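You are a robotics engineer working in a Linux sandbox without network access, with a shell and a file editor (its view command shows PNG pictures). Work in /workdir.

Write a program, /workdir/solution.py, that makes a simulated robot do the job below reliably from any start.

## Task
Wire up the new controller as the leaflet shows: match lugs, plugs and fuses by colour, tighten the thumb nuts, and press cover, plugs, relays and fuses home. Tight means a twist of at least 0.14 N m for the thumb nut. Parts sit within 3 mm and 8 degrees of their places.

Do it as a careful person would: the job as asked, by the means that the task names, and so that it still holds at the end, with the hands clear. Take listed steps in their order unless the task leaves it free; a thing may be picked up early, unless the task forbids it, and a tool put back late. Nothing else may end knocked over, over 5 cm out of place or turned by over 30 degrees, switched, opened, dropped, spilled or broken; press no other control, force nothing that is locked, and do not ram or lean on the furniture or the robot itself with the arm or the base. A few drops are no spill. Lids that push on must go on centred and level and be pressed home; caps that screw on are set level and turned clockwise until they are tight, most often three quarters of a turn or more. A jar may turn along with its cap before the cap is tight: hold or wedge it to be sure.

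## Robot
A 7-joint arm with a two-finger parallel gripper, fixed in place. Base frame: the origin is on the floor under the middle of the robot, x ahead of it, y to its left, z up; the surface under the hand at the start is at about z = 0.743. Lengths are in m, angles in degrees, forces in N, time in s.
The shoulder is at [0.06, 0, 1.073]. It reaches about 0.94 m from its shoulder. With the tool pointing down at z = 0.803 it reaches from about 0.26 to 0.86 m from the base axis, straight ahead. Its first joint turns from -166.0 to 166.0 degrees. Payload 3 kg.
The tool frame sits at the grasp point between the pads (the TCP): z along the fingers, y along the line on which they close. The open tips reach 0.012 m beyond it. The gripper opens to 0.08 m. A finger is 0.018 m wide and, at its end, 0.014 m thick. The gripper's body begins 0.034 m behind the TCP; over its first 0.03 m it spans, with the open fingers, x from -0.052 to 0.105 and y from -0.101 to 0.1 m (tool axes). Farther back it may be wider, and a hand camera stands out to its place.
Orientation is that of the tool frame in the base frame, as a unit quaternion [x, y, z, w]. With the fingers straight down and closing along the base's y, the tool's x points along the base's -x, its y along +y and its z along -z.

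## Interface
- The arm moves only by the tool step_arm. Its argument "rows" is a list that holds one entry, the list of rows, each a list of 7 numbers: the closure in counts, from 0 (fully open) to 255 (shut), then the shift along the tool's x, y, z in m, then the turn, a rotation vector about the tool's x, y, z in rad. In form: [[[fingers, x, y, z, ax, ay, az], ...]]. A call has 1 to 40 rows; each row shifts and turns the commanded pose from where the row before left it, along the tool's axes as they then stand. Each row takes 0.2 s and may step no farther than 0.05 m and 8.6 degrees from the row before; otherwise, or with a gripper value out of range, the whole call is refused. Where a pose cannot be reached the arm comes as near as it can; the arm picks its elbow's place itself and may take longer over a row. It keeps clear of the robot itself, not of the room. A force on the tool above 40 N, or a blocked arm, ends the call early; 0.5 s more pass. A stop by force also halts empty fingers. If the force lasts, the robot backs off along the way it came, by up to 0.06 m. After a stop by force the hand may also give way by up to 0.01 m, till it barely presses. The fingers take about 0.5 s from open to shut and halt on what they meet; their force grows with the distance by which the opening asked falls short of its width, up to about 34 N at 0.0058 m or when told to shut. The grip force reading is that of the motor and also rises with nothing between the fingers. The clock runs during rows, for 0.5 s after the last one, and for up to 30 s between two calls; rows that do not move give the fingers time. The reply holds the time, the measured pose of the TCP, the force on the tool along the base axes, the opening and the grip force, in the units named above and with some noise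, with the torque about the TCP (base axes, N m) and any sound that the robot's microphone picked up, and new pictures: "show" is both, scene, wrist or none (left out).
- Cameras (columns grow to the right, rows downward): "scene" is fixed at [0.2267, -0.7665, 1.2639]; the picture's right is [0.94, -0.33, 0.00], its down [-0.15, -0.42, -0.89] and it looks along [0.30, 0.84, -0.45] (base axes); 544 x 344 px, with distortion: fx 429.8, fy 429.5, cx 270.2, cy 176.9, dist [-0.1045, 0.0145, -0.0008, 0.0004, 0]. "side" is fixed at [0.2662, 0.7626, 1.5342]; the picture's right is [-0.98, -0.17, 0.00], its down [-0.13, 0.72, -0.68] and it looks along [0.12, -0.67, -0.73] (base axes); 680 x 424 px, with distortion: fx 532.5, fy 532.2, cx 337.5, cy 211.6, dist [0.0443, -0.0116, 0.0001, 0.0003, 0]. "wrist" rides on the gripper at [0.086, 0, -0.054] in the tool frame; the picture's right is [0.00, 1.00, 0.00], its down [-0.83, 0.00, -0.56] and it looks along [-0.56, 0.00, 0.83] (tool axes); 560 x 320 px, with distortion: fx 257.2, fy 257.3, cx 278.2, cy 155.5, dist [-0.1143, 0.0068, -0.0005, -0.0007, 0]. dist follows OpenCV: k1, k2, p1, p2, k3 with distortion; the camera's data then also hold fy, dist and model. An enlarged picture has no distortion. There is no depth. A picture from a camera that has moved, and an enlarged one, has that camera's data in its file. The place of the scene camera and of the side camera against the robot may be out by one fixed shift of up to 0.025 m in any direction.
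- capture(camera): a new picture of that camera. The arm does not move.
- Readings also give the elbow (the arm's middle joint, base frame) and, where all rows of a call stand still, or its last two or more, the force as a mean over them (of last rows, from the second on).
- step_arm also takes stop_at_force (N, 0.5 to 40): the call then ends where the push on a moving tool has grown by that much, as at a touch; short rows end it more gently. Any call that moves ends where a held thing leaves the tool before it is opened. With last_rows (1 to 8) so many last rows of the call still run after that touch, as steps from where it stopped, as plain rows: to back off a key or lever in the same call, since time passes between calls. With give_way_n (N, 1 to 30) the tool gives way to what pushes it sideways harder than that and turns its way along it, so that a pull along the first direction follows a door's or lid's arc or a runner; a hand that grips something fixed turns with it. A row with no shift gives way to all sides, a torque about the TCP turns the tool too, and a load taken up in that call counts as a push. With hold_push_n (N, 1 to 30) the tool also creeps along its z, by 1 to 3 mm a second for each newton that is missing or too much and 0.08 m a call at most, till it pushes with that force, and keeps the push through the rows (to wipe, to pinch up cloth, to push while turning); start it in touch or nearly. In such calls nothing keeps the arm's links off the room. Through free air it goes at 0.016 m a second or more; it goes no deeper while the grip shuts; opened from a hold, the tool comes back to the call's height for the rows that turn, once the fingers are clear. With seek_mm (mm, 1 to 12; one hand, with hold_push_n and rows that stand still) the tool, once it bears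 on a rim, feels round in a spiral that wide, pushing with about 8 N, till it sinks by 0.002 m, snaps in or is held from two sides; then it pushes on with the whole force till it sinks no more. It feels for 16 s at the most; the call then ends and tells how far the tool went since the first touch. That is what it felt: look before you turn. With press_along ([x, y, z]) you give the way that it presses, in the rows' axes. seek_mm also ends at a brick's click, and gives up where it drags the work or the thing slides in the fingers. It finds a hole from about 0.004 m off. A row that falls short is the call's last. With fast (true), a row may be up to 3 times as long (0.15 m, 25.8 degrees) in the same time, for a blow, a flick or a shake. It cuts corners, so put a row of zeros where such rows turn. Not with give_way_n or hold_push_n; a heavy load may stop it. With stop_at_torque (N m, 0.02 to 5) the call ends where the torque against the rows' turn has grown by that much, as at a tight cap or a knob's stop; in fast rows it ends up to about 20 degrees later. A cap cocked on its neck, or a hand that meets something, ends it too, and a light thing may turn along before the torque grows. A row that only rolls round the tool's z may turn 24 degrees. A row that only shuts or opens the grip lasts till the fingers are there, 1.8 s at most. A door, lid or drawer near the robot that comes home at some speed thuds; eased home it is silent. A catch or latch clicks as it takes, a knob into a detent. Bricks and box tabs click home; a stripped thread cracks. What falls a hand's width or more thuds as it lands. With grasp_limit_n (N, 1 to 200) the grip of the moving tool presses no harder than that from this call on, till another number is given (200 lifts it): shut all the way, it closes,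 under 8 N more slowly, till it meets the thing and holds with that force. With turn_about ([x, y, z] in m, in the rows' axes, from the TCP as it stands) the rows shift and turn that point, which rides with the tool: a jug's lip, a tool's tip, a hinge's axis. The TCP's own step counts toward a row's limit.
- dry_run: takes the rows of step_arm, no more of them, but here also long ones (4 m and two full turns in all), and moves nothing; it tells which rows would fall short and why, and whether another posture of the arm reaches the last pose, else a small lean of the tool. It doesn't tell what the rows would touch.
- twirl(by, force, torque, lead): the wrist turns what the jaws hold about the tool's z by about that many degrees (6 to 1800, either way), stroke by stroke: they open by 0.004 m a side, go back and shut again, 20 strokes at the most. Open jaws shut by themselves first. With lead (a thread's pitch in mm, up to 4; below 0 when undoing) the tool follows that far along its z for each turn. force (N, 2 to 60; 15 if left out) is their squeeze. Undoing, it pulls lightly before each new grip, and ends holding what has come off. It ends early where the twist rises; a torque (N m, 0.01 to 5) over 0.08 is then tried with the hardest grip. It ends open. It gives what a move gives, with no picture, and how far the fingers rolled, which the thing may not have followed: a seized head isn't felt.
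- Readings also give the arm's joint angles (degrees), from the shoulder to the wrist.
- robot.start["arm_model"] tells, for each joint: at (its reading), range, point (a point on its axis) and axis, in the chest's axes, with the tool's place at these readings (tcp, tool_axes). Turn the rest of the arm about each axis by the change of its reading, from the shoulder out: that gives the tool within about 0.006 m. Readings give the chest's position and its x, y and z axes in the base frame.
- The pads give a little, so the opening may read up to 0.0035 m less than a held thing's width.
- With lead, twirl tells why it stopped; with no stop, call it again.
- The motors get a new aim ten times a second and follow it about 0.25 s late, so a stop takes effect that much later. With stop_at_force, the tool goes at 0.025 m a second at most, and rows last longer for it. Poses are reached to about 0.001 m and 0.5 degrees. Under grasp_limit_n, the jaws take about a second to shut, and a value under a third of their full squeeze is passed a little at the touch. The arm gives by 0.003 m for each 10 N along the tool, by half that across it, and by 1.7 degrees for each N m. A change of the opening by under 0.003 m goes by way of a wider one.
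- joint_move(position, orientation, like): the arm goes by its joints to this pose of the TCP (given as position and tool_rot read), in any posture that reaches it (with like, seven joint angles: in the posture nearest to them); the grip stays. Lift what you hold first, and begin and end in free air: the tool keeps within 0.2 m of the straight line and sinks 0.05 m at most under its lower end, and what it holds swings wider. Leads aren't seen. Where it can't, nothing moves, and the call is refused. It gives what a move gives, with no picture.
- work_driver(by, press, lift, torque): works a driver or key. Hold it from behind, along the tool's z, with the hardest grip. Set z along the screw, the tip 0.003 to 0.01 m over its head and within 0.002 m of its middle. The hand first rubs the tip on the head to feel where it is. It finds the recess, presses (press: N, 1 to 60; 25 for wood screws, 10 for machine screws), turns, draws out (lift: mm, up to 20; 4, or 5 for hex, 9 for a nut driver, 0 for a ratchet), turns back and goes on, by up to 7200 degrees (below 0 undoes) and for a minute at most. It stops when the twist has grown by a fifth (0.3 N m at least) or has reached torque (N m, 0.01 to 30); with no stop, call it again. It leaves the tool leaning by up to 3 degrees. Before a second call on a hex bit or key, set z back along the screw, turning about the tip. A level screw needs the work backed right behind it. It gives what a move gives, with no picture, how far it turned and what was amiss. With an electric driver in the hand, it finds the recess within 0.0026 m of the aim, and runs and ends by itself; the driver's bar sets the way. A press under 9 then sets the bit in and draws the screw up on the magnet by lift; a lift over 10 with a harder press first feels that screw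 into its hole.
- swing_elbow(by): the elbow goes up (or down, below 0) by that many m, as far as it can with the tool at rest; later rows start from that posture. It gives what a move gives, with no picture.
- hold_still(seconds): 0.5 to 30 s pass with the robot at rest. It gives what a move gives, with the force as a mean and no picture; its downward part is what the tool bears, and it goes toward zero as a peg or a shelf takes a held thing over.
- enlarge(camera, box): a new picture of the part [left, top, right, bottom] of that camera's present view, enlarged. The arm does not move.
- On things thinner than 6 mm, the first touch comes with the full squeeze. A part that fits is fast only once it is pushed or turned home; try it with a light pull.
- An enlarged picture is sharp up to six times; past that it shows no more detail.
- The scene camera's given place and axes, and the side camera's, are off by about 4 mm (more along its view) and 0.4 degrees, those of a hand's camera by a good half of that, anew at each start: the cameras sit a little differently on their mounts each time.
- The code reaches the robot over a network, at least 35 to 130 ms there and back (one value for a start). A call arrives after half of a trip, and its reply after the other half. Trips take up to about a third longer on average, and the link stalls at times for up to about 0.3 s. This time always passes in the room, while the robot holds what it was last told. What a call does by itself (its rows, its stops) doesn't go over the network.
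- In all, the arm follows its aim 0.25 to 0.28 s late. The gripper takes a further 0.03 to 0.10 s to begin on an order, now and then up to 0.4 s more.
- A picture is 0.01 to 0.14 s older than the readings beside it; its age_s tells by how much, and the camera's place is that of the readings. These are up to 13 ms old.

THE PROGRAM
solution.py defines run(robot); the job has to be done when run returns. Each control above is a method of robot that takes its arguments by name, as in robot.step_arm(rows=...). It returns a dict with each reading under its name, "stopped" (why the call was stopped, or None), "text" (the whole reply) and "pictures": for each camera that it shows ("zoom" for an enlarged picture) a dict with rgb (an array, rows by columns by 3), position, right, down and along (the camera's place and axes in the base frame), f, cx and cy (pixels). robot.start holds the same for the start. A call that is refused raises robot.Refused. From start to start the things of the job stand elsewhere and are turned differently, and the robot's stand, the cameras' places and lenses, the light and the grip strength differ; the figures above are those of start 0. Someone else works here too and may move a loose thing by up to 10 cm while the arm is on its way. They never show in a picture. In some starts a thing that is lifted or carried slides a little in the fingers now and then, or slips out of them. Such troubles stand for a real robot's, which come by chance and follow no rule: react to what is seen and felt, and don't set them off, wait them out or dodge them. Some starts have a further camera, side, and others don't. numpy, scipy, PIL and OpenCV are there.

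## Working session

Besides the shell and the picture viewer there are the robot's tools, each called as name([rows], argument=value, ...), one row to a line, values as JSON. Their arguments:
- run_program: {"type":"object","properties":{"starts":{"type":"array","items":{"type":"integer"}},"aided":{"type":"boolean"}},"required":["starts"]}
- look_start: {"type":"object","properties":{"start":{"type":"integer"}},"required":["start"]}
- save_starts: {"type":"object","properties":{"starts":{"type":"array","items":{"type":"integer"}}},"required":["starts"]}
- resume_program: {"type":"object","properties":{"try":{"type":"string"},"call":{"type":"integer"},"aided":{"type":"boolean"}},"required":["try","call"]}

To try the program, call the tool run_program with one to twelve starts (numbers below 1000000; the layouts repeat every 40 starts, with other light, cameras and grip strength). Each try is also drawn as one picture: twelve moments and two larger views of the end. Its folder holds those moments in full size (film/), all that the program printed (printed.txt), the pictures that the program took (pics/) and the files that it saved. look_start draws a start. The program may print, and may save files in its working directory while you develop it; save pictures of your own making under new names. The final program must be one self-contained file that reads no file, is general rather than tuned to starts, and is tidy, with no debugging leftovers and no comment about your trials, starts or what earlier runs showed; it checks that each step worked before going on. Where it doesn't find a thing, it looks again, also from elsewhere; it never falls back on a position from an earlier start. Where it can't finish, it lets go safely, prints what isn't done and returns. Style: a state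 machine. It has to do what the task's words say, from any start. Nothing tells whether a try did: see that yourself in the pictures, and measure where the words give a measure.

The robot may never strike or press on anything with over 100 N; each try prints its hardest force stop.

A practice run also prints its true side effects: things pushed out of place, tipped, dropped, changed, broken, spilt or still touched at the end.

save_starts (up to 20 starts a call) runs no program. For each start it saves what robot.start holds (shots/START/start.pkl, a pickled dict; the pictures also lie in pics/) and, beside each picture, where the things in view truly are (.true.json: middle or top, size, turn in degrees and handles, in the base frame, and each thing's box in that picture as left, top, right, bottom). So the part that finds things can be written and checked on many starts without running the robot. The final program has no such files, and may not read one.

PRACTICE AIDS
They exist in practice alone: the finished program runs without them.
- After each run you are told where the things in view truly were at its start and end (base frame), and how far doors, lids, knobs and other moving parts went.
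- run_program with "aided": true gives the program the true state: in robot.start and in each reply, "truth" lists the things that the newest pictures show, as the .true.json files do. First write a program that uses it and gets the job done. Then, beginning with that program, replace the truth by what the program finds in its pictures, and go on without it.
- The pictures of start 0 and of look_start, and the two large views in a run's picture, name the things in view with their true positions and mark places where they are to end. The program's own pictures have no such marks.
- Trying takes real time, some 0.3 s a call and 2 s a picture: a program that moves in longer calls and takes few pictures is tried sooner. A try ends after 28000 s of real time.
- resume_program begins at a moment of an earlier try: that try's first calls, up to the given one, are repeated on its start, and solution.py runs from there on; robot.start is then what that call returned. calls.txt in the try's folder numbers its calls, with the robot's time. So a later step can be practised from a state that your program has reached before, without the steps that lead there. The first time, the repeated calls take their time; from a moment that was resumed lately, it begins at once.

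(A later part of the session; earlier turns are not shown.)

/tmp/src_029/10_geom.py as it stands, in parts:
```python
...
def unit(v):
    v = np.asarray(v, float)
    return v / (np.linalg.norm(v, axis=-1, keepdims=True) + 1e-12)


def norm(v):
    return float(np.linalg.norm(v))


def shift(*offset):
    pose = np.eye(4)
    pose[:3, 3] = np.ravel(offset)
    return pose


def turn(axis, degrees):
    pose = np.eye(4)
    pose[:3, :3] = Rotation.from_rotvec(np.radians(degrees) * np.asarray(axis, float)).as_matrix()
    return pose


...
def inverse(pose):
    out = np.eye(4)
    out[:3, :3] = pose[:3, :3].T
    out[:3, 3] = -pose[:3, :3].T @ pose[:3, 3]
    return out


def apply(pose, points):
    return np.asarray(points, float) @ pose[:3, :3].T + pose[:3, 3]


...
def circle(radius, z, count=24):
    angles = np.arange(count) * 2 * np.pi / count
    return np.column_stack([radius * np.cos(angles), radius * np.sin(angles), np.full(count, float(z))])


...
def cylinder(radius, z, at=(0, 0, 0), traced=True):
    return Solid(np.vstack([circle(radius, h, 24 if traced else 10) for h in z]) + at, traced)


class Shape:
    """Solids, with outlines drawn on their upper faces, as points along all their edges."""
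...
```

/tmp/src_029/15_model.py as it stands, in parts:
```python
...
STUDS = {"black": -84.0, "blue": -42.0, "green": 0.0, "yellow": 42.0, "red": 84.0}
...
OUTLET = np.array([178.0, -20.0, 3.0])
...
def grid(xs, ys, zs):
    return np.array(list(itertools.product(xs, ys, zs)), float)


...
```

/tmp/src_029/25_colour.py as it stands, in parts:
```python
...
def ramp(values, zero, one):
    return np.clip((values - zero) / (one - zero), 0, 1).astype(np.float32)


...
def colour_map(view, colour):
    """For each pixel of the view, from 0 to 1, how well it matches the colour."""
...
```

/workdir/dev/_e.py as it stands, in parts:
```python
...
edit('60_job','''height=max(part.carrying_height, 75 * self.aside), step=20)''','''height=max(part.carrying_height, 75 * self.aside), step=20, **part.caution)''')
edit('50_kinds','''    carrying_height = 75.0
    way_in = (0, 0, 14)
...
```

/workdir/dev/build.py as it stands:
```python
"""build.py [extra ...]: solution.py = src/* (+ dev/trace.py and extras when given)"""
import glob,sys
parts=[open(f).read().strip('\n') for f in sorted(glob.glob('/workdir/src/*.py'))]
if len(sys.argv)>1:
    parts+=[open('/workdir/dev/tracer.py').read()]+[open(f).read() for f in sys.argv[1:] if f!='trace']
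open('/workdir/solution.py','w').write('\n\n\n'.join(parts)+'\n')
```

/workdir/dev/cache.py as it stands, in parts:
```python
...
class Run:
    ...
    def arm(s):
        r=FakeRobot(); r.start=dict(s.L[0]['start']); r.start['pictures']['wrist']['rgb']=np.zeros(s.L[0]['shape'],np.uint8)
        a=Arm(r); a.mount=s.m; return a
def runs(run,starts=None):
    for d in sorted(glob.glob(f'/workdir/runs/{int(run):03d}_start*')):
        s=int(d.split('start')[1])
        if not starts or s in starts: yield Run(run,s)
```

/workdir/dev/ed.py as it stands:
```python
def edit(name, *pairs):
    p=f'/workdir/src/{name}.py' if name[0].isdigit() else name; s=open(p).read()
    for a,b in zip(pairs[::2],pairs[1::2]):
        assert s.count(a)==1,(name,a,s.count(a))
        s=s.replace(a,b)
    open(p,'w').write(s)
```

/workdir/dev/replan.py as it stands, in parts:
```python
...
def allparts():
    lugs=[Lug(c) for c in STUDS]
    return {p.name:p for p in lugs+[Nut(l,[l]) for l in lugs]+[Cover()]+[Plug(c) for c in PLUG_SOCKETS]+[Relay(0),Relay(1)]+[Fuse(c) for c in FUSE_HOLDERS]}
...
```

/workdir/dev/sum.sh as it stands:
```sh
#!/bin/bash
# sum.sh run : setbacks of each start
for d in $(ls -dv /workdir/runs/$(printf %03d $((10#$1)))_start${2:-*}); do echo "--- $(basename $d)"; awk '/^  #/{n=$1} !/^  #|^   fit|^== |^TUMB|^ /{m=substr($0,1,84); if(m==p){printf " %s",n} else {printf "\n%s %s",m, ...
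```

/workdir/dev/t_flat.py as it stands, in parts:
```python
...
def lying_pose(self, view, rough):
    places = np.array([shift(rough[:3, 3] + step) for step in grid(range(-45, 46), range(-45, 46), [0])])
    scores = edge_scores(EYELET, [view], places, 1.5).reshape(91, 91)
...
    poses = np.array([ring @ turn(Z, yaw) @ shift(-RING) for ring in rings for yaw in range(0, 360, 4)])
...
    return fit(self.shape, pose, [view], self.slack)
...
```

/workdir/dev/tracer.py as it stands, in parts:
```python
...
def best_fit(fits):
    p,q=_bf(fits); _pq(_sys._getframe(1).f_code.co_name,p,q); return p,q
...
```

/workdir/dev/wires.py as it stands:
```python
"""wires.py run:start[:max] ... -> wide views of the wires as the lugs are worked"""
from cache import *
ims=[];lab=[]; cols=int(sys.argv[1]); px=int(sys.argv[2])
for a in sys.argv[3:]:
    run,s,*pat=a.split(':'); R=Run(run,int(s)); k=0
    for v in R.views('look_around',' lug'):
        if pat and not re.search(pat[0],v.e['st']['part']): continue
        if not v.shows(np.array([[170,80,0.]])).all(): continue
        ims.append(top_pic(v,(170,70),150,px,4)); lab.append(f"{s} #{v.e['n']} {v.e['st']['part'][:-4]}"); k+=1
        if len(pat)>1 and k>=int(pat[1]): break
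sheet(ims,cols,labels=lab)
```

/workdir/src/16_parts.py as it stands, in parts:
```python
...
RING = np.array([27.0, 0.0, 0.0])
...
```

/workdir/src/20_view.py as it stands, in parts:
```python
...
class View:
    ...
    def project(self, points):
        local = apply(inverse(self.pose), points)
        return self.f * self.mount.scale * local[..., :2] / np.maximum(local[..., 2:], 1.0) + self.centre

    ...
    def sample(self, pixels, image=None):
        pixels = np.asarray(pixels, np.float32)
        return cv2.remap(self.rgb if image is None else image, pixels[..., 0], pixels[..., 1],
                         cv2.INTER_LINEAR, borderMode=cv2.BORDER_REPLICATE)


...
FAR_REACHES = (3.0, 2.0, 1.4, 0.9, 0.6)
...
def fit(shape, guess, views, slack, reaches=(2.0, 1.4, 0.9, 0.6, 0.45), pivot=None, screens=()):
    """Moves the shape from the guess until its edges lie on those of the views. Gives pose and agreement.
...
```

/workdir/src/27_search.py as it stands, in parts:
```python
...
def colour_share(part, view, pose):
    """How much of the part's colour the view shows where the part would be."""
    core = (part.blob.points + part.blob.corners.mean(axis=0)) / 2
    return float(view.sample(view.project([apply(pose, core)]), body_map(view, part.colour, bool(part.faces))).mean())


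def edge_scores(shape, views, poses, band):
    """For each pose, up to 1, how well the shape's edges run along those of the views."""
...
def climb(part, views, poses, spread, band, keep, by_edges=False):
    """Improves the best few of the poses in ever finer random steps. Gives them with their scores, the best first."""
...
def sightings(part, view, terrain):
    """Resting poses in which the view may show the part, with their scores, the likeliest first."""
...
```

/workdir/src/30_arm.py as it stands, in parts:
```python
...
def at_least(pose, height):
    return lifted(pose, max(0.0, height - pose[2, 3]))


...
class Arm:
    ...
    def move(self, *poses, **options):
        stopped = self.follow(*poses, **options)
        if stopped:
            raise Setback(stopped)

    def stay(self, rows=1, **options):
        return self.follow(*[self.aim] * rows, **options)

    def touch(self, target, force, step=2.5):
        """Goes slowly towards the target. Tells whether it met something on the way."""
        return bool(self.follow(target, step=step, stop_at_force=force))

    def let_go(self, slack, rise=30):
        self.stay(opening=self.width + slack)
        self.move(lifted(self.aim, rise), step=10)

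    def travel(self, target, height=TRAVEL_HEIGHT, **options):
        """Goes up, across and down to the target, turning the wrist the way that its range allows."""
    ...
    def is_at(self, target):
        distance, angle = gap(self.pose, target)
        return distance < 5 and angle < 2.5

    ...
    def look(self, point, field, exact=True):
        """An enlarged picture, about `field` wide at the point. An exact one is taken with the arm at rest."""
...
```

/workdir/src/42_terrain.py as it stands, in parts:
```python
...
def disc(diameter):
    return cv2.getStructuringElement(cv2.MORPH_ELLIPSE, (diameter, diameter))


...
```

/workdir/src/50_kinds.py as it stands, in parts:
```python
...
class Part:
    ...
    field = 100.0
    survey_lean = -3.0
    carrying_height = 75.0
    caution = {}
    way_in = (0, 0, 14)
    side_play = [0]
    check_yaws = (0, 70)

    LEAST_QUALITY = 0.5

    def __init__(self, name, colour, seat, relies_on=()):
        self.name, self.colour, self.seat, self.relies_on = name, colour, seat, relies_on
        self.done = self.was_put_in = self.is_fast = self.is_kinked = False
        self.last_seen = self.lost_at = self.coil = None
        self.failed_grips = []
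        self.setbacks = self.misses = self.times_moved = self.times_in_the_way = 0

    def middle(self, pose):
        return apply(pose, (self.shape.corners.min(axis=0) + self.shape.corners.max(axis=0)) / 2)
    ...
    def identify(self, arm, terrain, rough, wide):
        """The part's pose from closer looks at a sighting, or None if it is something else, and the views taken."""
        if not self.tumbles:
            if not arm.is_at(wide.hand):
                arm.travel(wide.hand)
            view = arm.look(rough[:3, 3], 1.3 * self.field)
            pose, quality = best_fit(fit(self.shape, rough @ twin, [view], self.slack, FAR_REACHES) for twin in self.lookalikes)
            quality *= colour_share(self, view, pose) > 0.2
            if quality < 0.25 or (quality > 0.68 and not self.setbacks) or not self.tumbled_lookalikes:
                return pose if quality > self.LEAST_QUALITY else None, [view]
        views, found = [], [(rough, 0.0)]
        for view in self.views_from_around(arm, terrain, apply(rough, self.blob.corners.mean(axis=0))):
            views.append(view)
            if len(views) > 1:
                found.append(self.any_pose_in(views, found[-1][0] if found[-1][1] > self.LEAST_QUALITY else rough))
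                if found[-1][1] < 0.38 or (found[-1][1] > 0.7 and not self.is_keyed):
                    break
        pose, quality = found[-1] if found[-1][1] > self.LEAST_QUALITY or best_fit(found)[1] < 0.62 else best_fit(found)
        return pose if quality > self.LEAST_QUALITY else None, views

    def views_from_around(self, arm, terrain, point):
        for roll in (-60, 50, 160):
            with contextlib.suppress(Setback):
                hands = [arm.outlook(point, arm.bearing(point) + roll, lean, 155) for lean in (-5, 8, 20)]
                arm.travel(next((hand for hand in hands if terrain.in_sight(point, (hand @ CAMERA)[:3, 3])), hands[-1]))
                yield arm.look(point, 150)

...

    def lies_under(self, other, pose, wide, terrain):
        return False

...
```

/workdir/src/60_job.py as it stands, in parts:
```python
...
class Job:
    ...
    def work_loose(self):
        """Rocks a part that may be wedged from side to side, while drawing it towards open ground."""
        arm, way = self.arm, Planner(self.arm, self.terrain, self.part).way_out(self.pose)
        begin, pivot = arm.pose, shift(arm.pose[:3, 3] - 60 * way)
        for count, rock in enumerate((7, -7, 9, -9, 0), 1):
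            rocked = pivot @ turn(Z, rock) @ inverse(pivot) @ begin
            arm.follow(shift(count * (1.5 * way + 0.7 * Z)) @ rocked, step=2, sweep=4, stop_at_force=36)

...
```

```bash
cd /workdir && cat src/42_terrain.py src/16_parts.py && cat dev/t_flat.py && cat dev/tracer.py && cat ex/lugs.py && cat dev/cache.py
```

```text
# --------------------------------------------------------------------------- what stands on the bench

def disc(diameter):
    return cv2.getStructuringElement(cv2.MORPH_ELLIPSE, (diameter, diameter))


class Terrain:
    """Heights over the bench on a millimetre grid: the bare ground, what is fixed, and loose things as last seen."""

    CORNER = np.array([-260, -520])
    SIZE = np.array([780, 1200])

    def __init__(self):
        self.ground = np.full(self.SIZE[::-1], TABLE, np.float32)
        self.stamp(self.ground, PLATE)
        self.loose = self.ground.copy()
        self.seen = np.zeros(self.ground.shape, bool)
        self.x, self.y = np.meshgrid(*[c + np.arange(n, dtype=np.float32) for c, n in zip(self.CORNER, self.SIZE)])
        self.fixed = self.built_on = self.open = None
        self.furnish([], None)

    def cells(self, points):
        return np.clip(np.rint(np.asarray(points)[..., :2] - self.CORNER), 0, self.SIZE - 1).astype(np.int32)

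    def read(self, layer, points):
        cells = self.cells(points)
        return layer[cells[..., 1], cells[..., 0]]

    def stamp(self, layer, shape, pose=np.eye(4)):
        for solid in shape.solids:
            corners = apply(pose, solid.corners)
            inside = cv2.fillConvexPoly(np.zeros(layer.shape, np.uint8), cv2.convexHull(self.cells(corners)), 1) > 0
            layer[inside] = np.maximum(layer[inside], corners[:, 2].max())

    def furnish(self, installed, lost_at):
        """Notes what is fixed. Loose parts are expected on top of that only around a point where one was lost."""
        self.fixed, taken = self.ground.copy(), self.ground.copy()
        for part in installed:
            self.stamp(taken, part.shape, part.seat)
        self.stamp(self.fixed, BOARD)
        self.stamp(self.fixed, LEAFLET)
        self.fixed = np.maximum(self.fixed, taken)
        self.built_on = self.fixed > self.ground
        self.stamp(self.fixed, TRAY)
        self.open = ~self.built_on & (self.x > BENCH_FRONT - 8) & (self.x < BENCH_BACK)
        if lost_at is not None:
            self.open |= (np.hypot(self.x - lost_at[0], self.y - lost_at[1]) < 70) & (taken == self.ground)

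    def is_open(self, points):
        """Whether a loose part can lie there."""
        return self.read(self.open, points)

    def floor(self, point):
        return self.read(self.fixed if self.read(self.built_on, point) else self.ground, point)

    def in_sight(self, point, eye):
        """Whether nothing fixed stands between the eye and the near side of a thing at the point."""
        line = np.linspace(point + 12 * unit((eye - point) * (1, 1, 0)), eye, 80)
        return (self.read(self.fixed, line) < np.maximum(line[:, 2], 15)).all()

    def heights_in(self, view, shape, pose):
        """The heights of the loose things in one view, told by their width; infinite where it shows nothing."""
        def pixels(above):
            return view.project(np.dstack([self.x, self.y, self.fixed + above]))

        others = np.ones(view.rgb.shape[:2], np.uint8)
        for solid in shape.solids if shape else []:
            cv2.fillConvexPoly(others, view.outline(apply(pose, solid.corners)), 0)
        for solid in BOARD.solids:
            if view.shows(solid.corners, -200).all():
                cv2.fillConvexPoly(others, view.outline(solid.corners), 0)
        others = cv2.erode(others, disc(2 * int(1 + 1.5 * view.f / view.eye[2]) + 1))
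        black = body_map(view, "black", lettered=True) * others
        coloured = np.max([colour_map(view, colour) for colour in HUES], axis=0) * others
        bench, seam = self.x > BENCH_FRONT, np.abs(self.y - BENCH_SEAM) < 9
        height = np.zeros(self.ground.shape, np.float32)
        for tall, black_width, coloured_width in ((4.6, 3, 3), (11, 8, 7), (21, 15, 27), (30, 25, 60)):
            low, high = pixels(0.3 * tall), pixels(0.85 * tall)
            for image, width, where in ((black, black_width, bench & (~seam | (tall > 20))), (coloured, coloured_width, True)):
                mask = (np.minimum(view.sample(low, image), view.sample(high, image)) > 0.58) & where
                height[cv2.morphologyEx(mask.astype(np.uint8), cv2.MORPH_OPEN, disc(width)) > 0] = tall
        height[(height > 10) & (self.fixed > 10)] = 29
        height[self.built_on] = 0
        flat = pixels(0)
        shown = ((flat >= 0) & (flat < np.minimum(view.size, view.centre + (9 * view.f, 0.22 * view.f)))).all(axis=2)
        return np.where(shown, height, np.inf)

    def survey(self, views, shape=None, pose=None):
        """Notes the loose things that the views show, all but the given one."""
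        height = np.min([self.heights_in(view, shape, pose) for view in views], axis=0)
        shown = np.isfinite(height)
        self.loose[shown] = np.where(height > 0, self.fixed + height, self.ground)[shown]
        self.seen |= shown

    def relief(self, margin):
        """All heights, each spread sideways by the margin."""
        return cv2.dilate(np.maximum(self.fixed, self.loose), disc(2 * margin + 1))

    def intrusion(self, relief, hands, openings):
        """How far each of the hand's poses would have to rise to be clear of the relief."""
        points = HAND_POINTS @ hands[:, :3, :3].transpose(0, 2, 1) + hands[:, None, :3, 3]
        points += HAND_SIDES[:, None] * (np.reshape(openings, (-1, 1)) / 2 * hands[:, :3, 1])[:, None]
        return (self.read(relief, points) - points[..., 2]).max(axis=1)

    def room(self, passable):
        """For each place, the distance to the bench's edge or to the nearest thing higher than `passable`."""
        free = (self.relief(0) < self.ground + passable) & (self.x > BENCH_FRONT)
        return cv2.distanceTransform(free.astype(np.uint8), cv2.DIST_L2, 5)

    def free_spots(self, near, count, least_room, passable):
        """Places on level ground close to a point, with nothing higher than `passable` around them."""
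        brush = disc(2 * least_room - 15)
        usable = (cv2.dilate(self.ground, brush) == cv2.erode(self.ground, brush)) & (cv2.erode(self.seen.astype(np.uint8), brush) > 0)
        usable &= (self.x > BENCH_FRONT + 45) & (self.x < 300) & (self.y > -290) & (self.y < BENCH_SEAM - 40)
        room = self.room(passable)
        merit = 1000 + np.minimum(room, 2 * least_room) - 0.4 * np.hypot(self.x - near[0], self.y - near[1])
        merit = np.where(usable & (room > least_room), merit, 0).astype(np.float32)
        spots = []
        while len(spots) < count and merit.max() > 0:
            row, column = np.unravel_index(merit.argmax(), merit.shape)
            spots.append(np.array([self.x[row, column], self.y[row, column], self.ground[row, column]], float))
            cv2.circle(merit, (int(column), int(row)), 50, 0.0, -1)
        return spots
# --------------------------------------------------------------------------- the shapes of the loose parts

def strain_relief(x):
    return Solid(apply(shift(x, 0, 0) @ turn(Y, -90), np.vstack([circle(3.6, 0, 8), circle(2.5, 6, 8)])), traced=False)


# Lug: origin in the middle of the sleeve, x towards the ring.
RING = np.array([27.0, 0.0, 0.0])
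SLEEVE = box(25.8, 11.3, 10.8, bevel=1.9)
SHANK = Shape([SLEEVE, box((13, 21), 7.8, 2), strain_relief(-13)], spacing=0.9)
LUG = Shape([*SHANK.solids, cylinder(7.6, (-0.3, 1.0), at=RING)], [circle(3.45, 1.0) + RING], spacing=0.9)

# Plug: origin in the middle of the body, x towards the nose.
PLUG = Shape([box(22, 20, 12.6, bevel=1.0), box((9, 21), 15.3, 8.3, bevel=1.0), strain_relief(-11)], spacing=0.9)

# Thumb nut: origin in the middle of its foot.
NUT = Shape([Solid(np.vstack([circle(9.4, 6.2), circle(10.3, 7.1), circle(10.3, 19.1), circle(9.4, 20)])),
             cylinder(7.0, (0, 6.7))], spacing=0.9)

# Cover: origin in the middle of its top, x along it.
COVER = Shape([box(242, 44, (-2.5, 0), bevel=0.8), box(202, 42, (-17, -2.5), traced=False)]
              + [box(16, 36, (-17, -2.5), at=(x, 0, 0), traced=False) for x in (-113, 113)]
              + [box(5, 22, (-24, -17), at=(x, 0, 0), traced=False) for x in (-113, 113)], spacing=2.5)

# Relay: origin in the middle of the case, pins down, x towards the pin that stands crosswise.
RELAY = Shape([box(30.4, 28.2, (-11.6, 14.6), bevel=0.5), box(30.2, 28.0, (-14.2, -11.6)),
               box(0.8, 6.3, (-24.8, -14), at=(8.6, 0, 0))]
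              + [box(6.3, 0.8, (-24.8, -14), at=p) for p in ((-8.6, 0, 0), (0, 8.6, 0), (0, -8.6, 0))])
RELAY_FACES = [Face(14.6 * Z, X, (28, 28), [(7.5, 12.2, 10, 0.5), (1.2, 5, 10, 0.25), (-5.3, -1.2, 9, 0.2), (-12.4, -6.9, 7, 0.55)]),
               Face(-14.2 * Z, X, (28, 28))] + [Face(middle, Z, (28, 28), [(6, 10.2, 9.5, 0.2), (-6.4, 0.9, 8.6, 0.45)])
                                                for middle in (15.2 * X, -15.2 * X, 14.1 * Y, -14.1 * Y)]

# Fuse: origin in the middle of the body, blades down, x along its width.
FUSE = Shape([box(28.8, 7.9, (-11, 9.3), bevel=0.8), box(29.4, 8.7, (9.3, 11), bevel=0.5)]
             + [box(8, 0.8, (-23, -11), at=(x, 0, 0)) for x in (-8, 8)], spacing=0.9)
FUSE_FACES = [Face(11 * Z, Y, (28, 8), [(-3, 3, 4.7, 0.55)]), Face(-11 * Z, Y, (28, 8))]
from cache import *
import time
EYELET=Shape([cylinder(7.6, (-0.3, 1.0))], [circle(3.45, 1.0)], spacing=0.9)
def lying_pose(self, view, rough):
    places = np.array([shift(rough[:3, 3] + step) for step in grid(range(-45, 46), range(-45, 46), [0])])
    scores = edge_scores(EYELET, [view], places, 1.5).reshape(91, 91)
    rings = places[np.argsort(-(scores * (scores == cv2.dilate(scores, disc(9)))).ravel())[:12]]
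    poses = np.array([ring @ turn(Z, yaw) @ shift(-RING) for ring in rings for yaw in range(0, 360, 4)])
    pose, _ = climb(self, [view], poses, (1, 1, 0.3, 7, 7, 3), 1.5, 10, by_edges=True)[0]
    return fit(self.shape, pose, [view], self.slack)
if __name__=='__main__':
  for s,a,b,true in ((47,14,170,(103.5,44.8)),(51,14,23,(99.7,82)),(51,37,410,(118.9,70))):
    R=Run(30,s); part=allparts()['black lug']; near=[];far=[]
    for v in R.views('identify','black lug'):
        if not a<=v.e['n']<=b: continue
        t=time.time(); p,q=lying_pose(part,v,shift(v.e['point'])); q*=colour_share(part,v,p)>0.2; d0=norm(v.e['point'][:2]-true); d=norm(p[:2,3]-true)
        (near if d0<30 else far).append(f'{d0:.0f}>{d:.0f}:{q:.2f}' if d0<30 else f'{q:.2f}')
    print(s,near,'far',' '.join(far),f'{time.time()-t:.1f}s')
    out=[]
    for v in R.views('look_around','black lug'):
        if a<=v.e['n']<=b and v.shows(np.array([[*true,5]]),40).all():
            p,q=lying_pose(part,v,shift(true[0]+5,true[1]-5,5.5)); out.append(f'{norm(p[:2,3]-true):.0f}:{q:.2f}')
    print('  wide',out,v.size)
import pickle,time,sys as _sys
np.set_printoptions(suppress=True,precision=2,linewidth=170)
LOG=open('log.pkl','wb'); NCALL=[0]; T0=time.time(); NV=[0]
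_OUT=_sys.stdout; _sys.stdout=open('trace.txt','w',buffering=1)
TIME_LIMIT=2400; SKIP_AFTER=10
class Counted:
    def __init__(s,r): s._r=r; s.start=r.start; s.Refused=r.Refused
    def __getattr__(s,n):
        f=getattr(s._r,n)
        def g(**kw):
            NCALL[0]+=1; s.kw={k:v for k,v in kw.items() if k!='rows'}; s.name=n
            return f(**kw)
        return g
_init=Arm.__init__
def _i(self,robot):
    r=Counted(robot)
    if RESUME: r.start={**RESUME['start'],**{k:v for k,v in robot.start.items() if k not in ('pictures','arm_model')}}; NCALL[0]=RESUME['n']; r.start['pictures']['wrist']['rgb']=np.zeros(RESUME['shape'],np.uint8)
    _init(self,r)
    st={k:v for k,v in r.start.items() if k!='pictures'}; st['pictures']={'wrist':{k:v for k,v in r.start['pictures']['wrist'].items() if k!='rgb'}}
    pickle.dump(dict(kind='start',n=0,start=st,shape=r.start['pictures']['wrist']['rgb'].shape),LOG)
RESUME=None
Arm.__init__=_i
def _where():
    f=_sys._getframe(2); o=[]
    while f and len(o)<2:
        if f.f_code.co_name not in ('follow','move','stay','run','<module>','_run_code','_run_module_as_main','_l','g','<genexpr>'): o.append(f.f_code.co_name)
        f=f.f_back
    return '<'.join(o)
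_take=Arm.take_reply
STD=('clock','position','tool_rot','wrist_force','torque','width','finger_force','joint angles','elbow','chest ','joints allow','stops so far')
def _t(self,reply,aim=None):
    r=_take(self,reply,aim); lean,yaw=self.attitude(self.pose)
    ex=[l for l in reply['text'].split('\n') if not l.startswith(STD)]
    print(f"  #{NCALL[0]} t{reply['clock']:.0f} {_where()} p{np.round(self.pose[:3,3],1)} y{yaw:.0f} l{norm(lean):.0f} d{np.round((self.pose-self.aim)[:3,3],1)} F{np.round(self.force,1)} w{self.width:.1f}/{reply['finger_force']:.0f}",' | '.join(ex))
    pickle.dump(dict(kind='move',n=NCALL[0],reply={k:v for k,v in reply.items() if k!='pictures'},pose=self.pose,aim=self.aim,kw=self.robot.kw,opening=self.opening,mount=dict(self.mount.__dict__)),LOG); LOG.flush()
    return r
Arm.take_reply=_t
_look=Arm.look
def _l(self,point,field,exact=True):
    v=_look(self,point,field,exact)
    print(f'  #{NCALL[0]} view {NV[0]} {_where()} at {np.round(point)}'); v.number=NV[0]; NV[0]+=1
    pickle.dump(dict(kind='view',n=NCALL[0],number=v.number,where=_where(),point=np.array(point),pose=self.pose,width=self.width,given=v.given,f=v.f,centre=v.centre,mount=dict(self.mount.__dict__),png=cv2.imencode('.jpg',v.rgb[:,:,::-1].astype(np.uint8),[cv2.IMWRITE_JPEG_QUALITY,98,cv2.IMWRITE_JPEG_SAMPLING_FACTOR,cv2.IMWRITE_JPEG_SAMPLING_FACTOR_444])[1].tobytes()),LOG); LOG.flush()
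    return v
Arm.look=_l
_fit=fit
def fit(shape,guess,views,*a,**k):
    p,q=_fit(shape,guess,views,*a,**k); who=_sys._getframe(1).f_code.co_name
    if who=='<genexpr>': who=_sys._getframe(2).f_code.co_name
    if shape is not BOARD and who not in ('best_fit','any_pose_in','pose_near_stud','fitted'): print(f'   fit {who} q{q:.2f} at{np.round(p[:3,3],1)} moved{np.round(np.r_[(p-guess)[:3,3],untwist(p@inverse(guess))[3:]],1)}')
    return p,q
def _pq(who,p,q): print(f'   fit {who} q{q:.2f} at{np.round(p[:3,3],1)} x{np.round(p[:3,0],2)} z{np.round(p[:3,2],2)}')
_bf=best_fit
def best_fit(fits):
    p,q=_bf(fits); _pq(_sys._getframe(1).f_code.co_name,p,q); return p,q
_ap=Part.any_pose_in
def _a(self,views,rough):
    p,q=_ap(self,views,rough); _pq('any_pose_in',p,q); return p,q
Part.any_pose_in=_a
_br=Planner.best_route
def _b(self,pose,aside):
    r=_br(self,pose,aside); arm=self.arm
    if not r: print('   route none'); return r
    g=r.grip; h=r.goal.pose@inverse(g.held); f=lambda h:f"y{arm.attitude(h)[1]:.0f} l{lean_of(h)*(1 if h[2,0]>=0 else -1):.0f} m{arm.margin(h):.0f}"
    print(f"   route cost {r.cost:.1f} w{g.width:.0f}/{g.opening:.0f} {f(g.hand)} -> {'seat' if r.goal.is_seat else np.round(r.goal.pose[:3,3])} {f(h)} coil {self.part.coil and round(self.part.coil)}")
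    return r
Planner.best_route=_b
PARTKEYS=('done','was_put_in','last_seen','lost_at','coil','failed_grips','setbacks','times_moved','times_in_the_way','is_fast','misses','is_kinked')
def _wrapstate(n):
    f=getattr(Job,n)
    def g(self):
        if n not in ('next_part','carry','review'): print(f'== {n} {self.part.name if self.part else ""} (after call {NCALL[0]}, cpu {time.process_time():.0f})')
        pickle.dump(dict(kind='state',n=NCALL[0],state=n,done=[p.name for p in self.parts if p.done],parts={p.name:{k:v for k,v in p.__dict__.items() if k in PARTKEYS} for p in self.parts},
            part=self.part and self.part.name,held=self.held,partpose=self.pose,goal=self.goal and tuple(self.goal),grip=self.grip and tuple(self.grip),offsets=self.arm.camera_offsets[-12:],
            aside=self.aside,coil=self.part and self.part.coil,wide=self.wide and self.wide.number,views=[v.number for v in self.views]),LOG)
        if self.arm.reply['clock']>TIME_LIMIT and n=='next_part': print('OUT OF TIME'); return self.finish
        if n=='next_part':
            for p in [p for p in self.parts if not p.done and (p.setbacks>SKIP_AFTER or getattr(p,'unseen',0)>1)]:
                print('SKIPPED',p.name); gone=[p]+[q for q in self.parts if getattr(q,'lug',None) is p]
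                self.parts=[q for q in self.parts if q not in gone]; self.pressed_in=[q for q in self.pressed_in if q not in gone]
                for q in self.parts: q.relies_on=[r for r in q.relies_on if r not in gone]
        try: return f(self)
        except Setback as e:
            if 'nowhere' in str(e): self.part.unseen=getattr(self.part,'unseen',0)+1
            raise
    g.__name__=n; setattr(Job,n,g)
for n in ('next_part','review','search','plan','approach','pick_up','carry','put_in','set_down','check','recover','final_check','finish','drag','put_back','mend','undo'):
    if hasattr(Job,n): _wrapstate(n)
_ji0=Job.__init__
def _j0(self,robot):
    _ji0(self,robot)
    if RESUME:
        self.arm.mount.__dict__.update(RESUME['mount']); self.arm.camera_offsets=RESUME['offsets']; self.arm.opening=RESUME['opening']
        self.arm.base_aim=inverse(self.arm.mount.to_work)@RESUME['aim']
        for p in self.parts: p.__dict__.update(RESUME['parts'].get(p.name,{}))
        self.find_board=self.next_part
        if RESUME['state'] in ('carry','put_in','check','set_down','search'):
            self.turn_to([p for p in self.parts if p.name==RESUME['part']][0],RESUME['aside']); self.held=RESUME['held']; self.pose=RESUME['partpose']; self.find_board=getattr(self,RESUME['state'])
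            if RESUME['grip']: self.grip=Grip(*RESUME['grip']); self.goal=Goal(*RESUME['goal'])
Job.__init__=_j0
_run=run
def run(robot):
    try: _run(robot)
    except Exception:
        import traceback; traceback.print_exc(file=_sys.stdout); raise
_js=Job.__init__
def _j1(self,robot):
    _js(self,robot)
    self.parts=[p for p in self.parts if isinstance(p,Lug)]
    self.pressed_in=list(self.parts)
Job.__init__=_j1
_fin=Job.finish
def finish(self):
    self.arm.travel(self.arm.outlook(np.array([110,20,5.]),0,-3,320)); self.arm.look(np.array([110,20,5.]),420,exact=False)
    return _fin(self)
Job.finish=finish
TIME_LIMIT=900
"""samples(run, where-prefix, part-substring): small cached lists of (start, state entry, view)"""
from replan import *
def mkview(e,m):
    G=e['given']
    v=View(dict(rgb=cv2.imdecode(np.frombuffer(e['png'],np.uint8),1)[:,:,::-1],f=e['f'],cx=e['centre'][0],cy=e['centre'][1],position=G[:3,3]/1000,right=G[:3,0],along=G[:3,2]),m,hand_shapes(m.to_work@inverse(e['mount']['to_work'])@e['pose'],e['width']))
    v.e=e; v.hand=e['pose']; return v
class Run:
    def __init__(s,run,start):
        s.d=f'/workdir/runs/{int(run):03d}_start{start}'; s.start=start; s.L=readlog(s.d); s.m=Mount(); s.m.__dict__.update([e for e in s.L if 'mount' in e][-1]['mount'])
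        s.E={e['number']:e for e in s.L if e['kind']=='view'}
        st=None
        for e in s.L:
            if e['kind']=='state': st=e
            e['st']=st
    def view(s,number):
        e=s.E[number]; v=mkview(e,s.m); P=allparts()
        if e['st']: v.screens+=scenery([P[k] for k in e['st']['done'] if k!=e['st']['part']])
        return v
    def at(s,n): return s.view([k for k,e in s.E.items() if e['n']<=n][-1])
    def views(s,where,part=''):
        for k,e in s.E.items():
            nx=s.E.get(k+1)
            if nx and nx['n']==e['n']+2 and nx['where']==e['where'] and np.allclose(nx['point'],e['point']) and gap(nx['pose'],e['pose'])[1]<2: continue
            if e['where'].startswith(where) and e['st'] and part in (e['st']['part'] or ''): yield s.view(k)
    def states(s,name,part=''): return [e for e in s.L if e['kind']=='state' and e['state']==name and part in (e['part'] or '')]
    def arm(s):
        r=FakeRobot(); r.start=dict(s.L[0]['start']); r.start['pictures']['wrist']['rgb']=np.zeros(s.L[0]['shape'],np.uint8)
        a=Arm(r); a.mount=s.m; return a
def runs(run,starts=None):
    for d in sorted(glob.glob(f'/workdir/runs/{int(run):03d}_start*')):
        s=int(d.split('start')[1])
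        if not starts or s in starts: yield Run(run,s)
```

```bash
cd /workdir/dev && cat ed.py && cat > /tmp/e1.py <<'EOF'
import sys; sys.path.insert(0,'/workdir/dev')
from ed import edit
edit('16_parts',
'''LUG = Shape([*SHANK.solids, cylinder(7.6, (-0.3, 1.0), at=RING)], [circle(3.45, 1.0) + RING], spacing=0.9)
''',
'''EYELET = Shape([cylinder(7.6, (-0.3, 1.0))], [circle(3.45, 1.0)], spacing=0.9)
LUG = Shape([*SHANK.solids, cylinder(7.6, (-0.3, 1.0), at=RING)], [circle(3.45, 1.0) + RING], spacing=0.9)
''')
edit('50_kinds',
'''        if not self.tumbles:
            if not arm.is_at(wide.hand):
                arm.travel(wide.hand)
            view = arm.look(rough[:3, 3], 1.3 * self.field)
            pose, quality = best_fit(fit(self.shape, rough @ twin, [view], self.slack, FAR_REACHES) for twin in self.lookalikes)
            quality *= colour_share(self, view, pose) > 0.2
            if quality < 0.25 or (quality > 0.68 and not self.setbacks) or not self.tumbled_lookalikes:
                return pose if quality > self.LEAST_QUALITY else None, [view]
        views, found = [], [(rough, 0.0)]
''',
'''        views, found = [], [(rough, 0.0)]
        if not self.tumbles:
            if not arm.is_at(wide.hand):
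                arm.travel(wide.hand)
            view = arm.look(rough[:3, 3], 1.3 * self.field)
            pose, quality = self.lying_pose(view, rough)
            if quality < 0.25 or (quality > self.SURE_QUALITY and not self.setbacks) or not self.tumbled_lookalikes:
                return pose if quality > self.LEAST_QUALITY else None, [view]
            if quality > self.LEAST_QUALITY:
                rough, found = pose, [(pose, quality)]
''',
'''    LEAST_QUALITY = 0.5

    def __init__(self, name''','''    LEAST_QUALITY, SURE_QUALITY = 0.5, 0.68

    def __init__(self, name''',
'''    def views_from_around(self''',
'''    def lying_pose(self, view, rough):
        """The pose and its quality from one view, for a part that lies about level."""
        pose, quality = best_fit(fit(self.shape, rough @ twin, [view], self.slack, FAR_REACHES) for twin in self.lookalikes)
        return pose, quality * (colour_share(self, view, pose) > 0.2)

    def views_from_around(self''',
'''    def lies_under(self, other, pose, wide, terrain):
        """Whether another lug,''',
'''    def lying_pose(self, view, rough):
        """Where the sleeve does not stand out from the wires around it, the lug is told by its ring."""
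        found = super().lying_pose(view, rough)
        if found[1] > self.SURE_QUALITY:
            return found
        places = np.array([shift(rough[:3, 3] + step) for step in grid(range(-45, 46), range(-45, 46), [0])])
        scores = edge_scores(EYELET, [view], places, 1.5).reshape(91, 91)
        rings = places[np.argsort(-(scores * (scores == cv2.dilate(scores, disc(9)))).ravel())[:12]]
        poses = np.array([ring @ turn(Z, yaw) @ shift(-RING) for ring in rings for yaw in range(0, 360, 4)])
        pose, quality = fit(LUG, climb(self, [view], poses, (1, 1, 0.3, 7, 7, 3), 1.5, 10, by_edges=True)[0][0], [view], self.slack)
        return best_fit([found, (pose, quality * (quality > 0.55 and colour_share(self, view, pose) > 0.4))])

    def lies_under(self, other, pose, wide, terrain):
        """Whether another lug,''')
EOF
python /tmp/e1.py && cd .. && python dev/build.py trace && cd dev && cat > t_flat2.py <<'EOF'
from cache import *
import time
for run in (30,):
  for R in runs(run):
    for col in STUDS:
        part=allparts()[f'{col} lug']; out=[]
        for v in list(R.views('identify',f'{col} lug'))[:8]:
            ro=shift(v.e['point'])
            p,q=part.lying_pose(v,ro)
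            out.append(f"#{v.e['n']} {q:.2f}/{colour_share(part,v,p):.2f}@{p[0,3]:.0f},{p[1,3]:.0f}")
        if len(out)>1: print(R.start,col,' | '.join(out),flush=True)
EOF
timeout 550 python t_flat2.py
```

```text
def edit(name, *pairs):
    p=f'/workdir/src/{name}.py' if name[0].isdigit() else name; s=open(p).read()
    for a,b in zip(pairs[::2],pairs[1::2]):
        assert s.count(a)==1,(name,a,s.count(a))
        s=s.replace(a,b)
    open(p,'w').write(s)
133 green #54 0.81/1.00@140,158 | #79 0.80/1.00@139,159
133 red #57 0.65/1.00@162,113 | #116 0.78/1.00@274,168
137 yellow #107 0.73/1.00@177,218 | #227 0.66/1.00@76,51
137 red #128 0.79/1.00@256,174 | #150 0.75/1.00@286,175
139 black #19 0.80/0.93@70,119 | #43 0.79/0.97@69,127
139 blue #22 0.71/1.00@89,91 | #64 0.80/1.00@101,92 | #85 0.59/1.00@122,181 | #147 0.56/1.00@126,178 | #176 0.61/1.00@182,171
139 green #92 0.73/1.00@128,108 | #98 0.08/0.78@43,177 | #104 0.12/1.00@60,179 | #111 0.00/0.00@130,33 | #112 0.75/0.90@127,108 | #121 0.74/0.78@127,108 | #156 0.70/1.00@125,107 | #199 0.91/1.00@74,73
139 yellow #301 0.85/1.00@158,208 | #322 0.84/1.00@158,208
139 red #304 0.80/1.00@151,144 | #342 0.79/1.00@274,158
143 black #13 0.77/0.98@68,69 | #28 0.00/0.63@329,-71 | #29 0.22/0.58@-1,160 | #30 0.16/0.92@195,282 | #31 0.16/0.50@-1,201 | #38 0.83/0.73@88,119
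143 red #119 0.68/1.00@197,154 | #137 0.75/1.00@258,123 | #155 0.84/1.00@220,136
145 green #55 0.82/1.00@131,195 | #79 0.83/1.00@131,196
145 yellow #97 0.79/1.00@175,210 | #113 0.81/1.00@224,203
145 red #58 0.78/1.00@154,134 | #131 0.81/1.00@279,163
149 black #15 0.68/0.96@90,68 | #33 0.16/0.30@183,-203 | #34 0.17/0.57@266,262 | #35 0.39/0.48@145,-39 | #43 0.83/0.86@87,116 | #82 0.00/0.11@180,-206 | #83 0.76/0.65@-27,-83 | #84 0.11/0.35@-2,203
149 red #180 0.65/1.00@263,195 | #195 0.69/1.00@291,181
150 black #17 0.00/0.61@348,-82 | #18 0.82/0.94@66,68 | #26 0.86/0.97@66,69 | #42 0.84/0.87@65,113
150 red #119 0.78/1.00@274,157 | #139 0.79/1.00@283,167
153 green #53 0.77/0.82@134,175 | #74 0.77/1.00@138,177
153 yellow #95 0.86/1.00@215,220 | #116 0.83/1.00@215,219
153 red #56 0.76/1.00@159,142 | #98 0.75/1.00@185,126 | #134 0.83/1.00@173,109
3 green #58 0.82/1.00@134,174 | #79 0.81/1.00@133,175
3 red #61 0.77/1.00@158,120 | #122 0.83/1.00@237,140 | #138 0.80/1.00@277,161
42 green #62 0.40/1.00@119,116 | #68 0.19/0.32@174,-6 | #71 0.18/0.32@173,-5 | #79 0.00/0.00@124,14 | #82 0.44/1.00@120,114 | #88 0.23/0.89@-12,177 | #89 0.15/0.20@115,64 | #96 0.35/1.00@118,114
47 black #15 0.72/0.95@104,45 | #29 0.11/0.45@235,-202 | #30 0.83/0.77@104,45 | #53 0.84/0.75@104,45 | #59 0.48/0.37@7,140 | #65 0.11/0.47@235,-202 | #66 0.12/0.51@126,-93 | #73 0.72/0.95@104,45
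47 blue #18 0.18/0.72@58,60 | #39 0.73/1.00@54,59 | #286 0.81/1.00@60,37
47 yellow #128 0.69/1.00@154,108 | #327 0.87/1.00@224,190 | #348 0.87/1.00@259,160 | #373 0.86/1.00@259,162
47 red #330 0.82/1.00@208,139 | #355 0.85/1.00@283,174 | #397 0.86/1.00@216,168
51 black #17 0.70/0.96@100,82 | #23 0.73/0.96@100,82 | #39 0.35/0.67@124,-1 | #47 0.12/0.48@215,-205 | #48 0.70/0.99@119,71 | #56 0.40/0.48@148,-40 | #65 0.59/0.98@119,70 | #73 0.29/0.65@124,0
```

```bash
cd /workdir/dev && python wires.py 3 520 '30:42:(black|blue|green):3' '30:139:(black|blue):3' && ./sum.sh 30 42 | head -30
```

```text
--- 030_start42
green lug: the fingers do not hold it as planned #183
green lug: it is nowhere to be seen #386 #567
OUT OF TIME #569
Not done: green lug, yellow lug, red lug. #574
```

View /tmp/m.png

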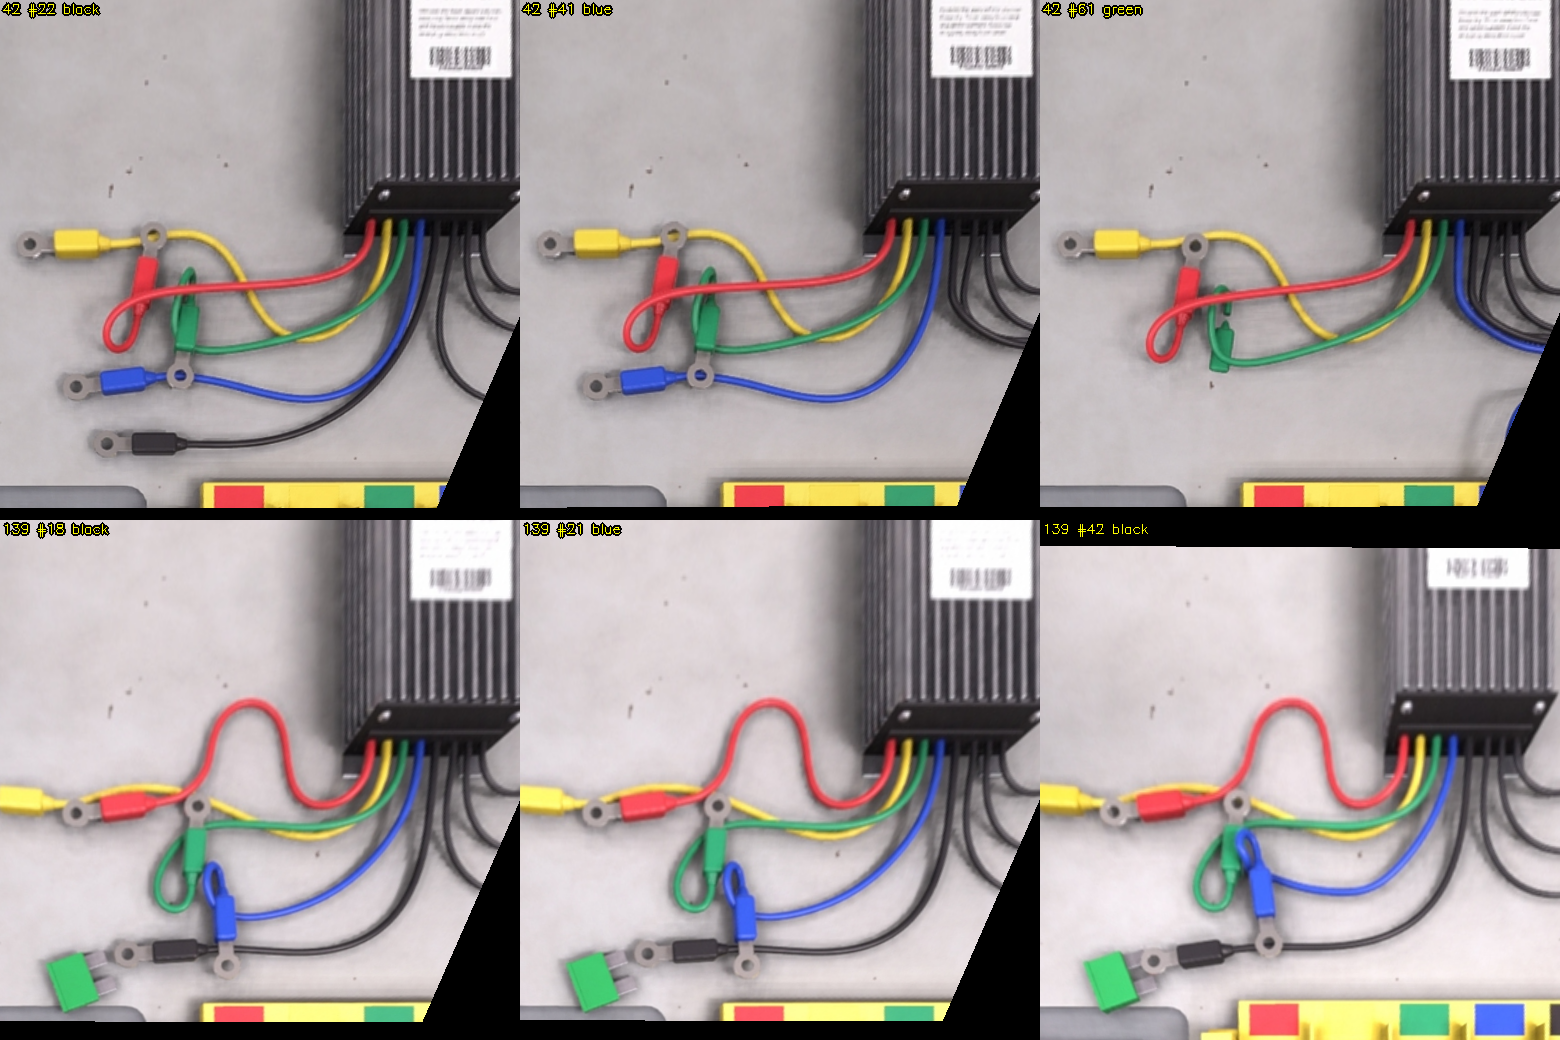

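```bash
cd /workdir/dev && cat > /tmp/e2.py <<'EOF'
import sys; sys.path.insert(0,'/workdir/dev')
from ed import edit
edit('50_kinds',
'''        return False

    # ---- moving it
''','''        return False

    def way_from_under(self, others, pose, wide, terrain):
        return None

    # ---- moving it

    def pinch_cost(self, hands):
        return 0.0
''',
'''    def lies_under(self, other, pose, wide, terrain):
        """Whether another lug, or its wire, lies across this one."""
        if not isinstance(other, Lug) or other.stud[1, 3] < self.stud[1, 3]:
            return False
        line = np.vstack([apply(pose, np.linspace(RING, -13 * X, 10)), self.wire])
        line = np.linspace(line[:-1], line[1:], 4, endpoint=False).reshape(-1, 3)
        covered = wide.sample(wide.project([line]), colour_map(wide, other.colour))[0] > 0.6
        for sleeve, score in sightings(other, wide, terrain)[:1]:
            covered |= (score > 0.6) & (np.abs(apply(inverse(sleeve), line)[:, :2]) < (28, 3)).all(axis=1)
        return (covered & (np.linalg.norm(line - OUTLET, axis=1) > 80) & (line[:, 0] > 50)).sum() >= 3
''','''    def open_stretch(self, pose):
        """Points along the lug and its wire, between the terminal block and the bundle at the controller."""
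        line = np.vstack([apply(pose, np.linspace(RING, -13 * X, 10)), self.wire])
        line = np.linspace(line[:-1], line[1:], 4, endpoint=False).reshape(-1, 3)
        return line[(np.linalg.norm(line - OUTLET, axis=1) > 80) & (line[:, 0] > 50)]

    def lies_under(self, other, pose, wide, terrain):
        """Whether another lug, or its wire, lies across this one."""
        line = self.open_stretch(pose)
        if not isinstance(other, Lug) or other.stud[1, 3] < self.stud[1, 3] or not len(line):
            return False
        covered = wide.sample(wide.project([line]), colour_map(wide, other.colour))[0] > 0.6
        for sleeve, score in sightings(other, wide, terrain)[:1]:
            covered |= (score > 0.6) & (np.abs(apply(inverse(sleeve), line)[:, :2]) < (16, 3)).all(axis=1)
        return covered.sum() >= 3

    def way_from_under(self, others, pose, wide, terrain):
        """The level direction in which the wire slips out from under another lug's ring, if one may rest on it."""
        line = self.open_stretch(pose)
        for sleeve, score in (found for other in others if isinstance(other, Lug) for found in sightings(other, wide, terrain)[:1]):
            if score > 0.45 and (np.abs(apply(inverse(sleeve), line)[:, :2]) < (40, 7)).all(axis=1).any():
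                return unit(min((line - sleeve[:3, 3]) * (1, 1, 0), key=norm))
        return None

    def pinch_cost(self, hands):
        """High for the hand's poses at which a loop of the wire would get between the fingers or under them."""
        local = np.abs((self.wire[4:] - hands[:, None, :3, 3]) @ hands[:, :3, :3])
        return 12 * np.max(ramp(local[..., 0], 14, 11) * ramp(local[..., 1], 15, 10), axis=1, initial=0)
''')
edit('45_plan','''        for failed in self.part.failed_grips:''','''        cost += self.part.pinch_cost(hands)
        for failed in self.part.failed_grips:''')
edit('60_job','''            self.work_loose()
''','''            self.work_loose()
        way = part.way_from_under(self.loose_parts(), self.pose, self.wide, self.terrain)
        if way is not None:
            arm.touch(shift(28 * way + 2 * Z) @ arm.aim, 5, step=5)
''',
'''    def movable_parts(self):
        return [other for other in self.parts
                if other is not self.part and other.stances and not other.done and other.times_in_the_way < 2]
''','''    def loose_parts(self):
        return [other for other in self.parts if other is not self.part and not other.done]

    def movable_parts(self):
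        return [other for other in self.loose_parts() if other.stances and other.times_in_the_way < 2]
''',
'''        arm.let_go(8 if arm.opening < 20 else 0)
''','''        arm.let_go(8 if arm.opening < 20 else 0)
        arm.move(at_least(arm.aim, 62), step=10)
        arm.stay(4, opening=60)
''')
EOF
python /tmp/e2.py && cd .. && python dev/build.py trace && cd dev && cat t_under.py && cat t_plan.py
```

```text
from t_plan import *
seen=set()
for d in sorted(glob.glob('/workdir/runs/0*'),reverse=True):
    run,s=int(os.path.basename(d)[:3]),int(d.split('start')[1])
    if run<20 or 22<run<28 or not os.path.exists(d+'/log.pkl'): continue
    try: R=Run(run,s)
    except Exception: continue
    out=[]
    for st in [e for e in R.L if e['kind']=='state' and e['state']=='plan' and ' lug' in e['part']]:
        key=(s%40,st['part'])
        if key in seen: continue
        if st.get('wide') is None: st['wide']=[k for k,e in R.E.items() if e['n']<=st['n'] and e['where'].startswith('look_around')][-1]
        seen.add(key); pose=st['partpose']; wide=R.view(st['wide']); P=allparts(); part=P[st['part']]; T=Terrain(); T.furnish([P[k] for k in st['done']],None)
        Wired.identify=lambda self,*a:(pose,[])
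        part.identify(None,T,pose,wide); o=''
        if part.is_kinked: o+=f' kink {part.coil:.0f}'
        for other in P.values():
            if isinstance(other,Lug) and other is not part and other.name not in st['done'] and part.lies_under(other,pose,wide,T): o+=' under '+other.colour
        if o: out.append(part.colour+o)
    if out: print(s%40,'; '.join(out))
"""t_plan.py run start:call ... : what the planner saw at the plan state at/before the call"""
from cache import *
def restore(R,st):
    P=allparts()
    for k,p in P.items(): p.__dict__.update(st['parts'].get(k,{}))
    part=P[st['part']]; T=Terrain(); T.furnish([P[k] for k in st['done'] if k!=st['part']],part.lost_at)
    return P,part,T
if __name__=='__main__':
  ims=[];lab=[]
  for a in sys.argv[2:]:
    s,n=map(int,a.split(':')); R=Run(sys.argv[1],s); st=[e for e in R.states('plan') if e['n']<=n][-1]
    P,part,T=restore(R,st); pose=st['partpose']; wide=R.view(st['wide']); close=[R.view(k) for k in st['views']]
    T.seen[:]=True; T.survey([wide,*close],part.shape,pose); arm=R.arm(); pl=Planner(arm,T,part); r=pl.best_route(pose,st['aside'])
    print(a,st['n'],part.name,np.round(pose[:3,3]),'x',np.round(pose[:3,0],2),'z',np.round(pose[:3,2],2),len(pl.grips(pose)),describe(arm,r))
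    c=pose[:3,3]; t=terrain_pic(T,c,70,200); p=top_pic(wide,c,70,200)
    if r: mark(t,c,r[1],70); mark(p,c,r[1],70)
    way=pl.way_out(pose); h=pl.touch_point(pose,way); print('  way',way.round(2),h is not None and (h[:3,3].round(),round(arm.attitude(h)[1])), 'spots',T.free_spots(CLEARING,2,38,3))
    if not r and h is not None: mark(p,c,Grip(0,h,0,0,0,1,0),70)
    ims.append(np.hstack([p,t,crop(close[-1],[(part.shape,pose)],c,(80,80),200)])); lab.append(a)
  sheet(ims,2,labels=lab)
```

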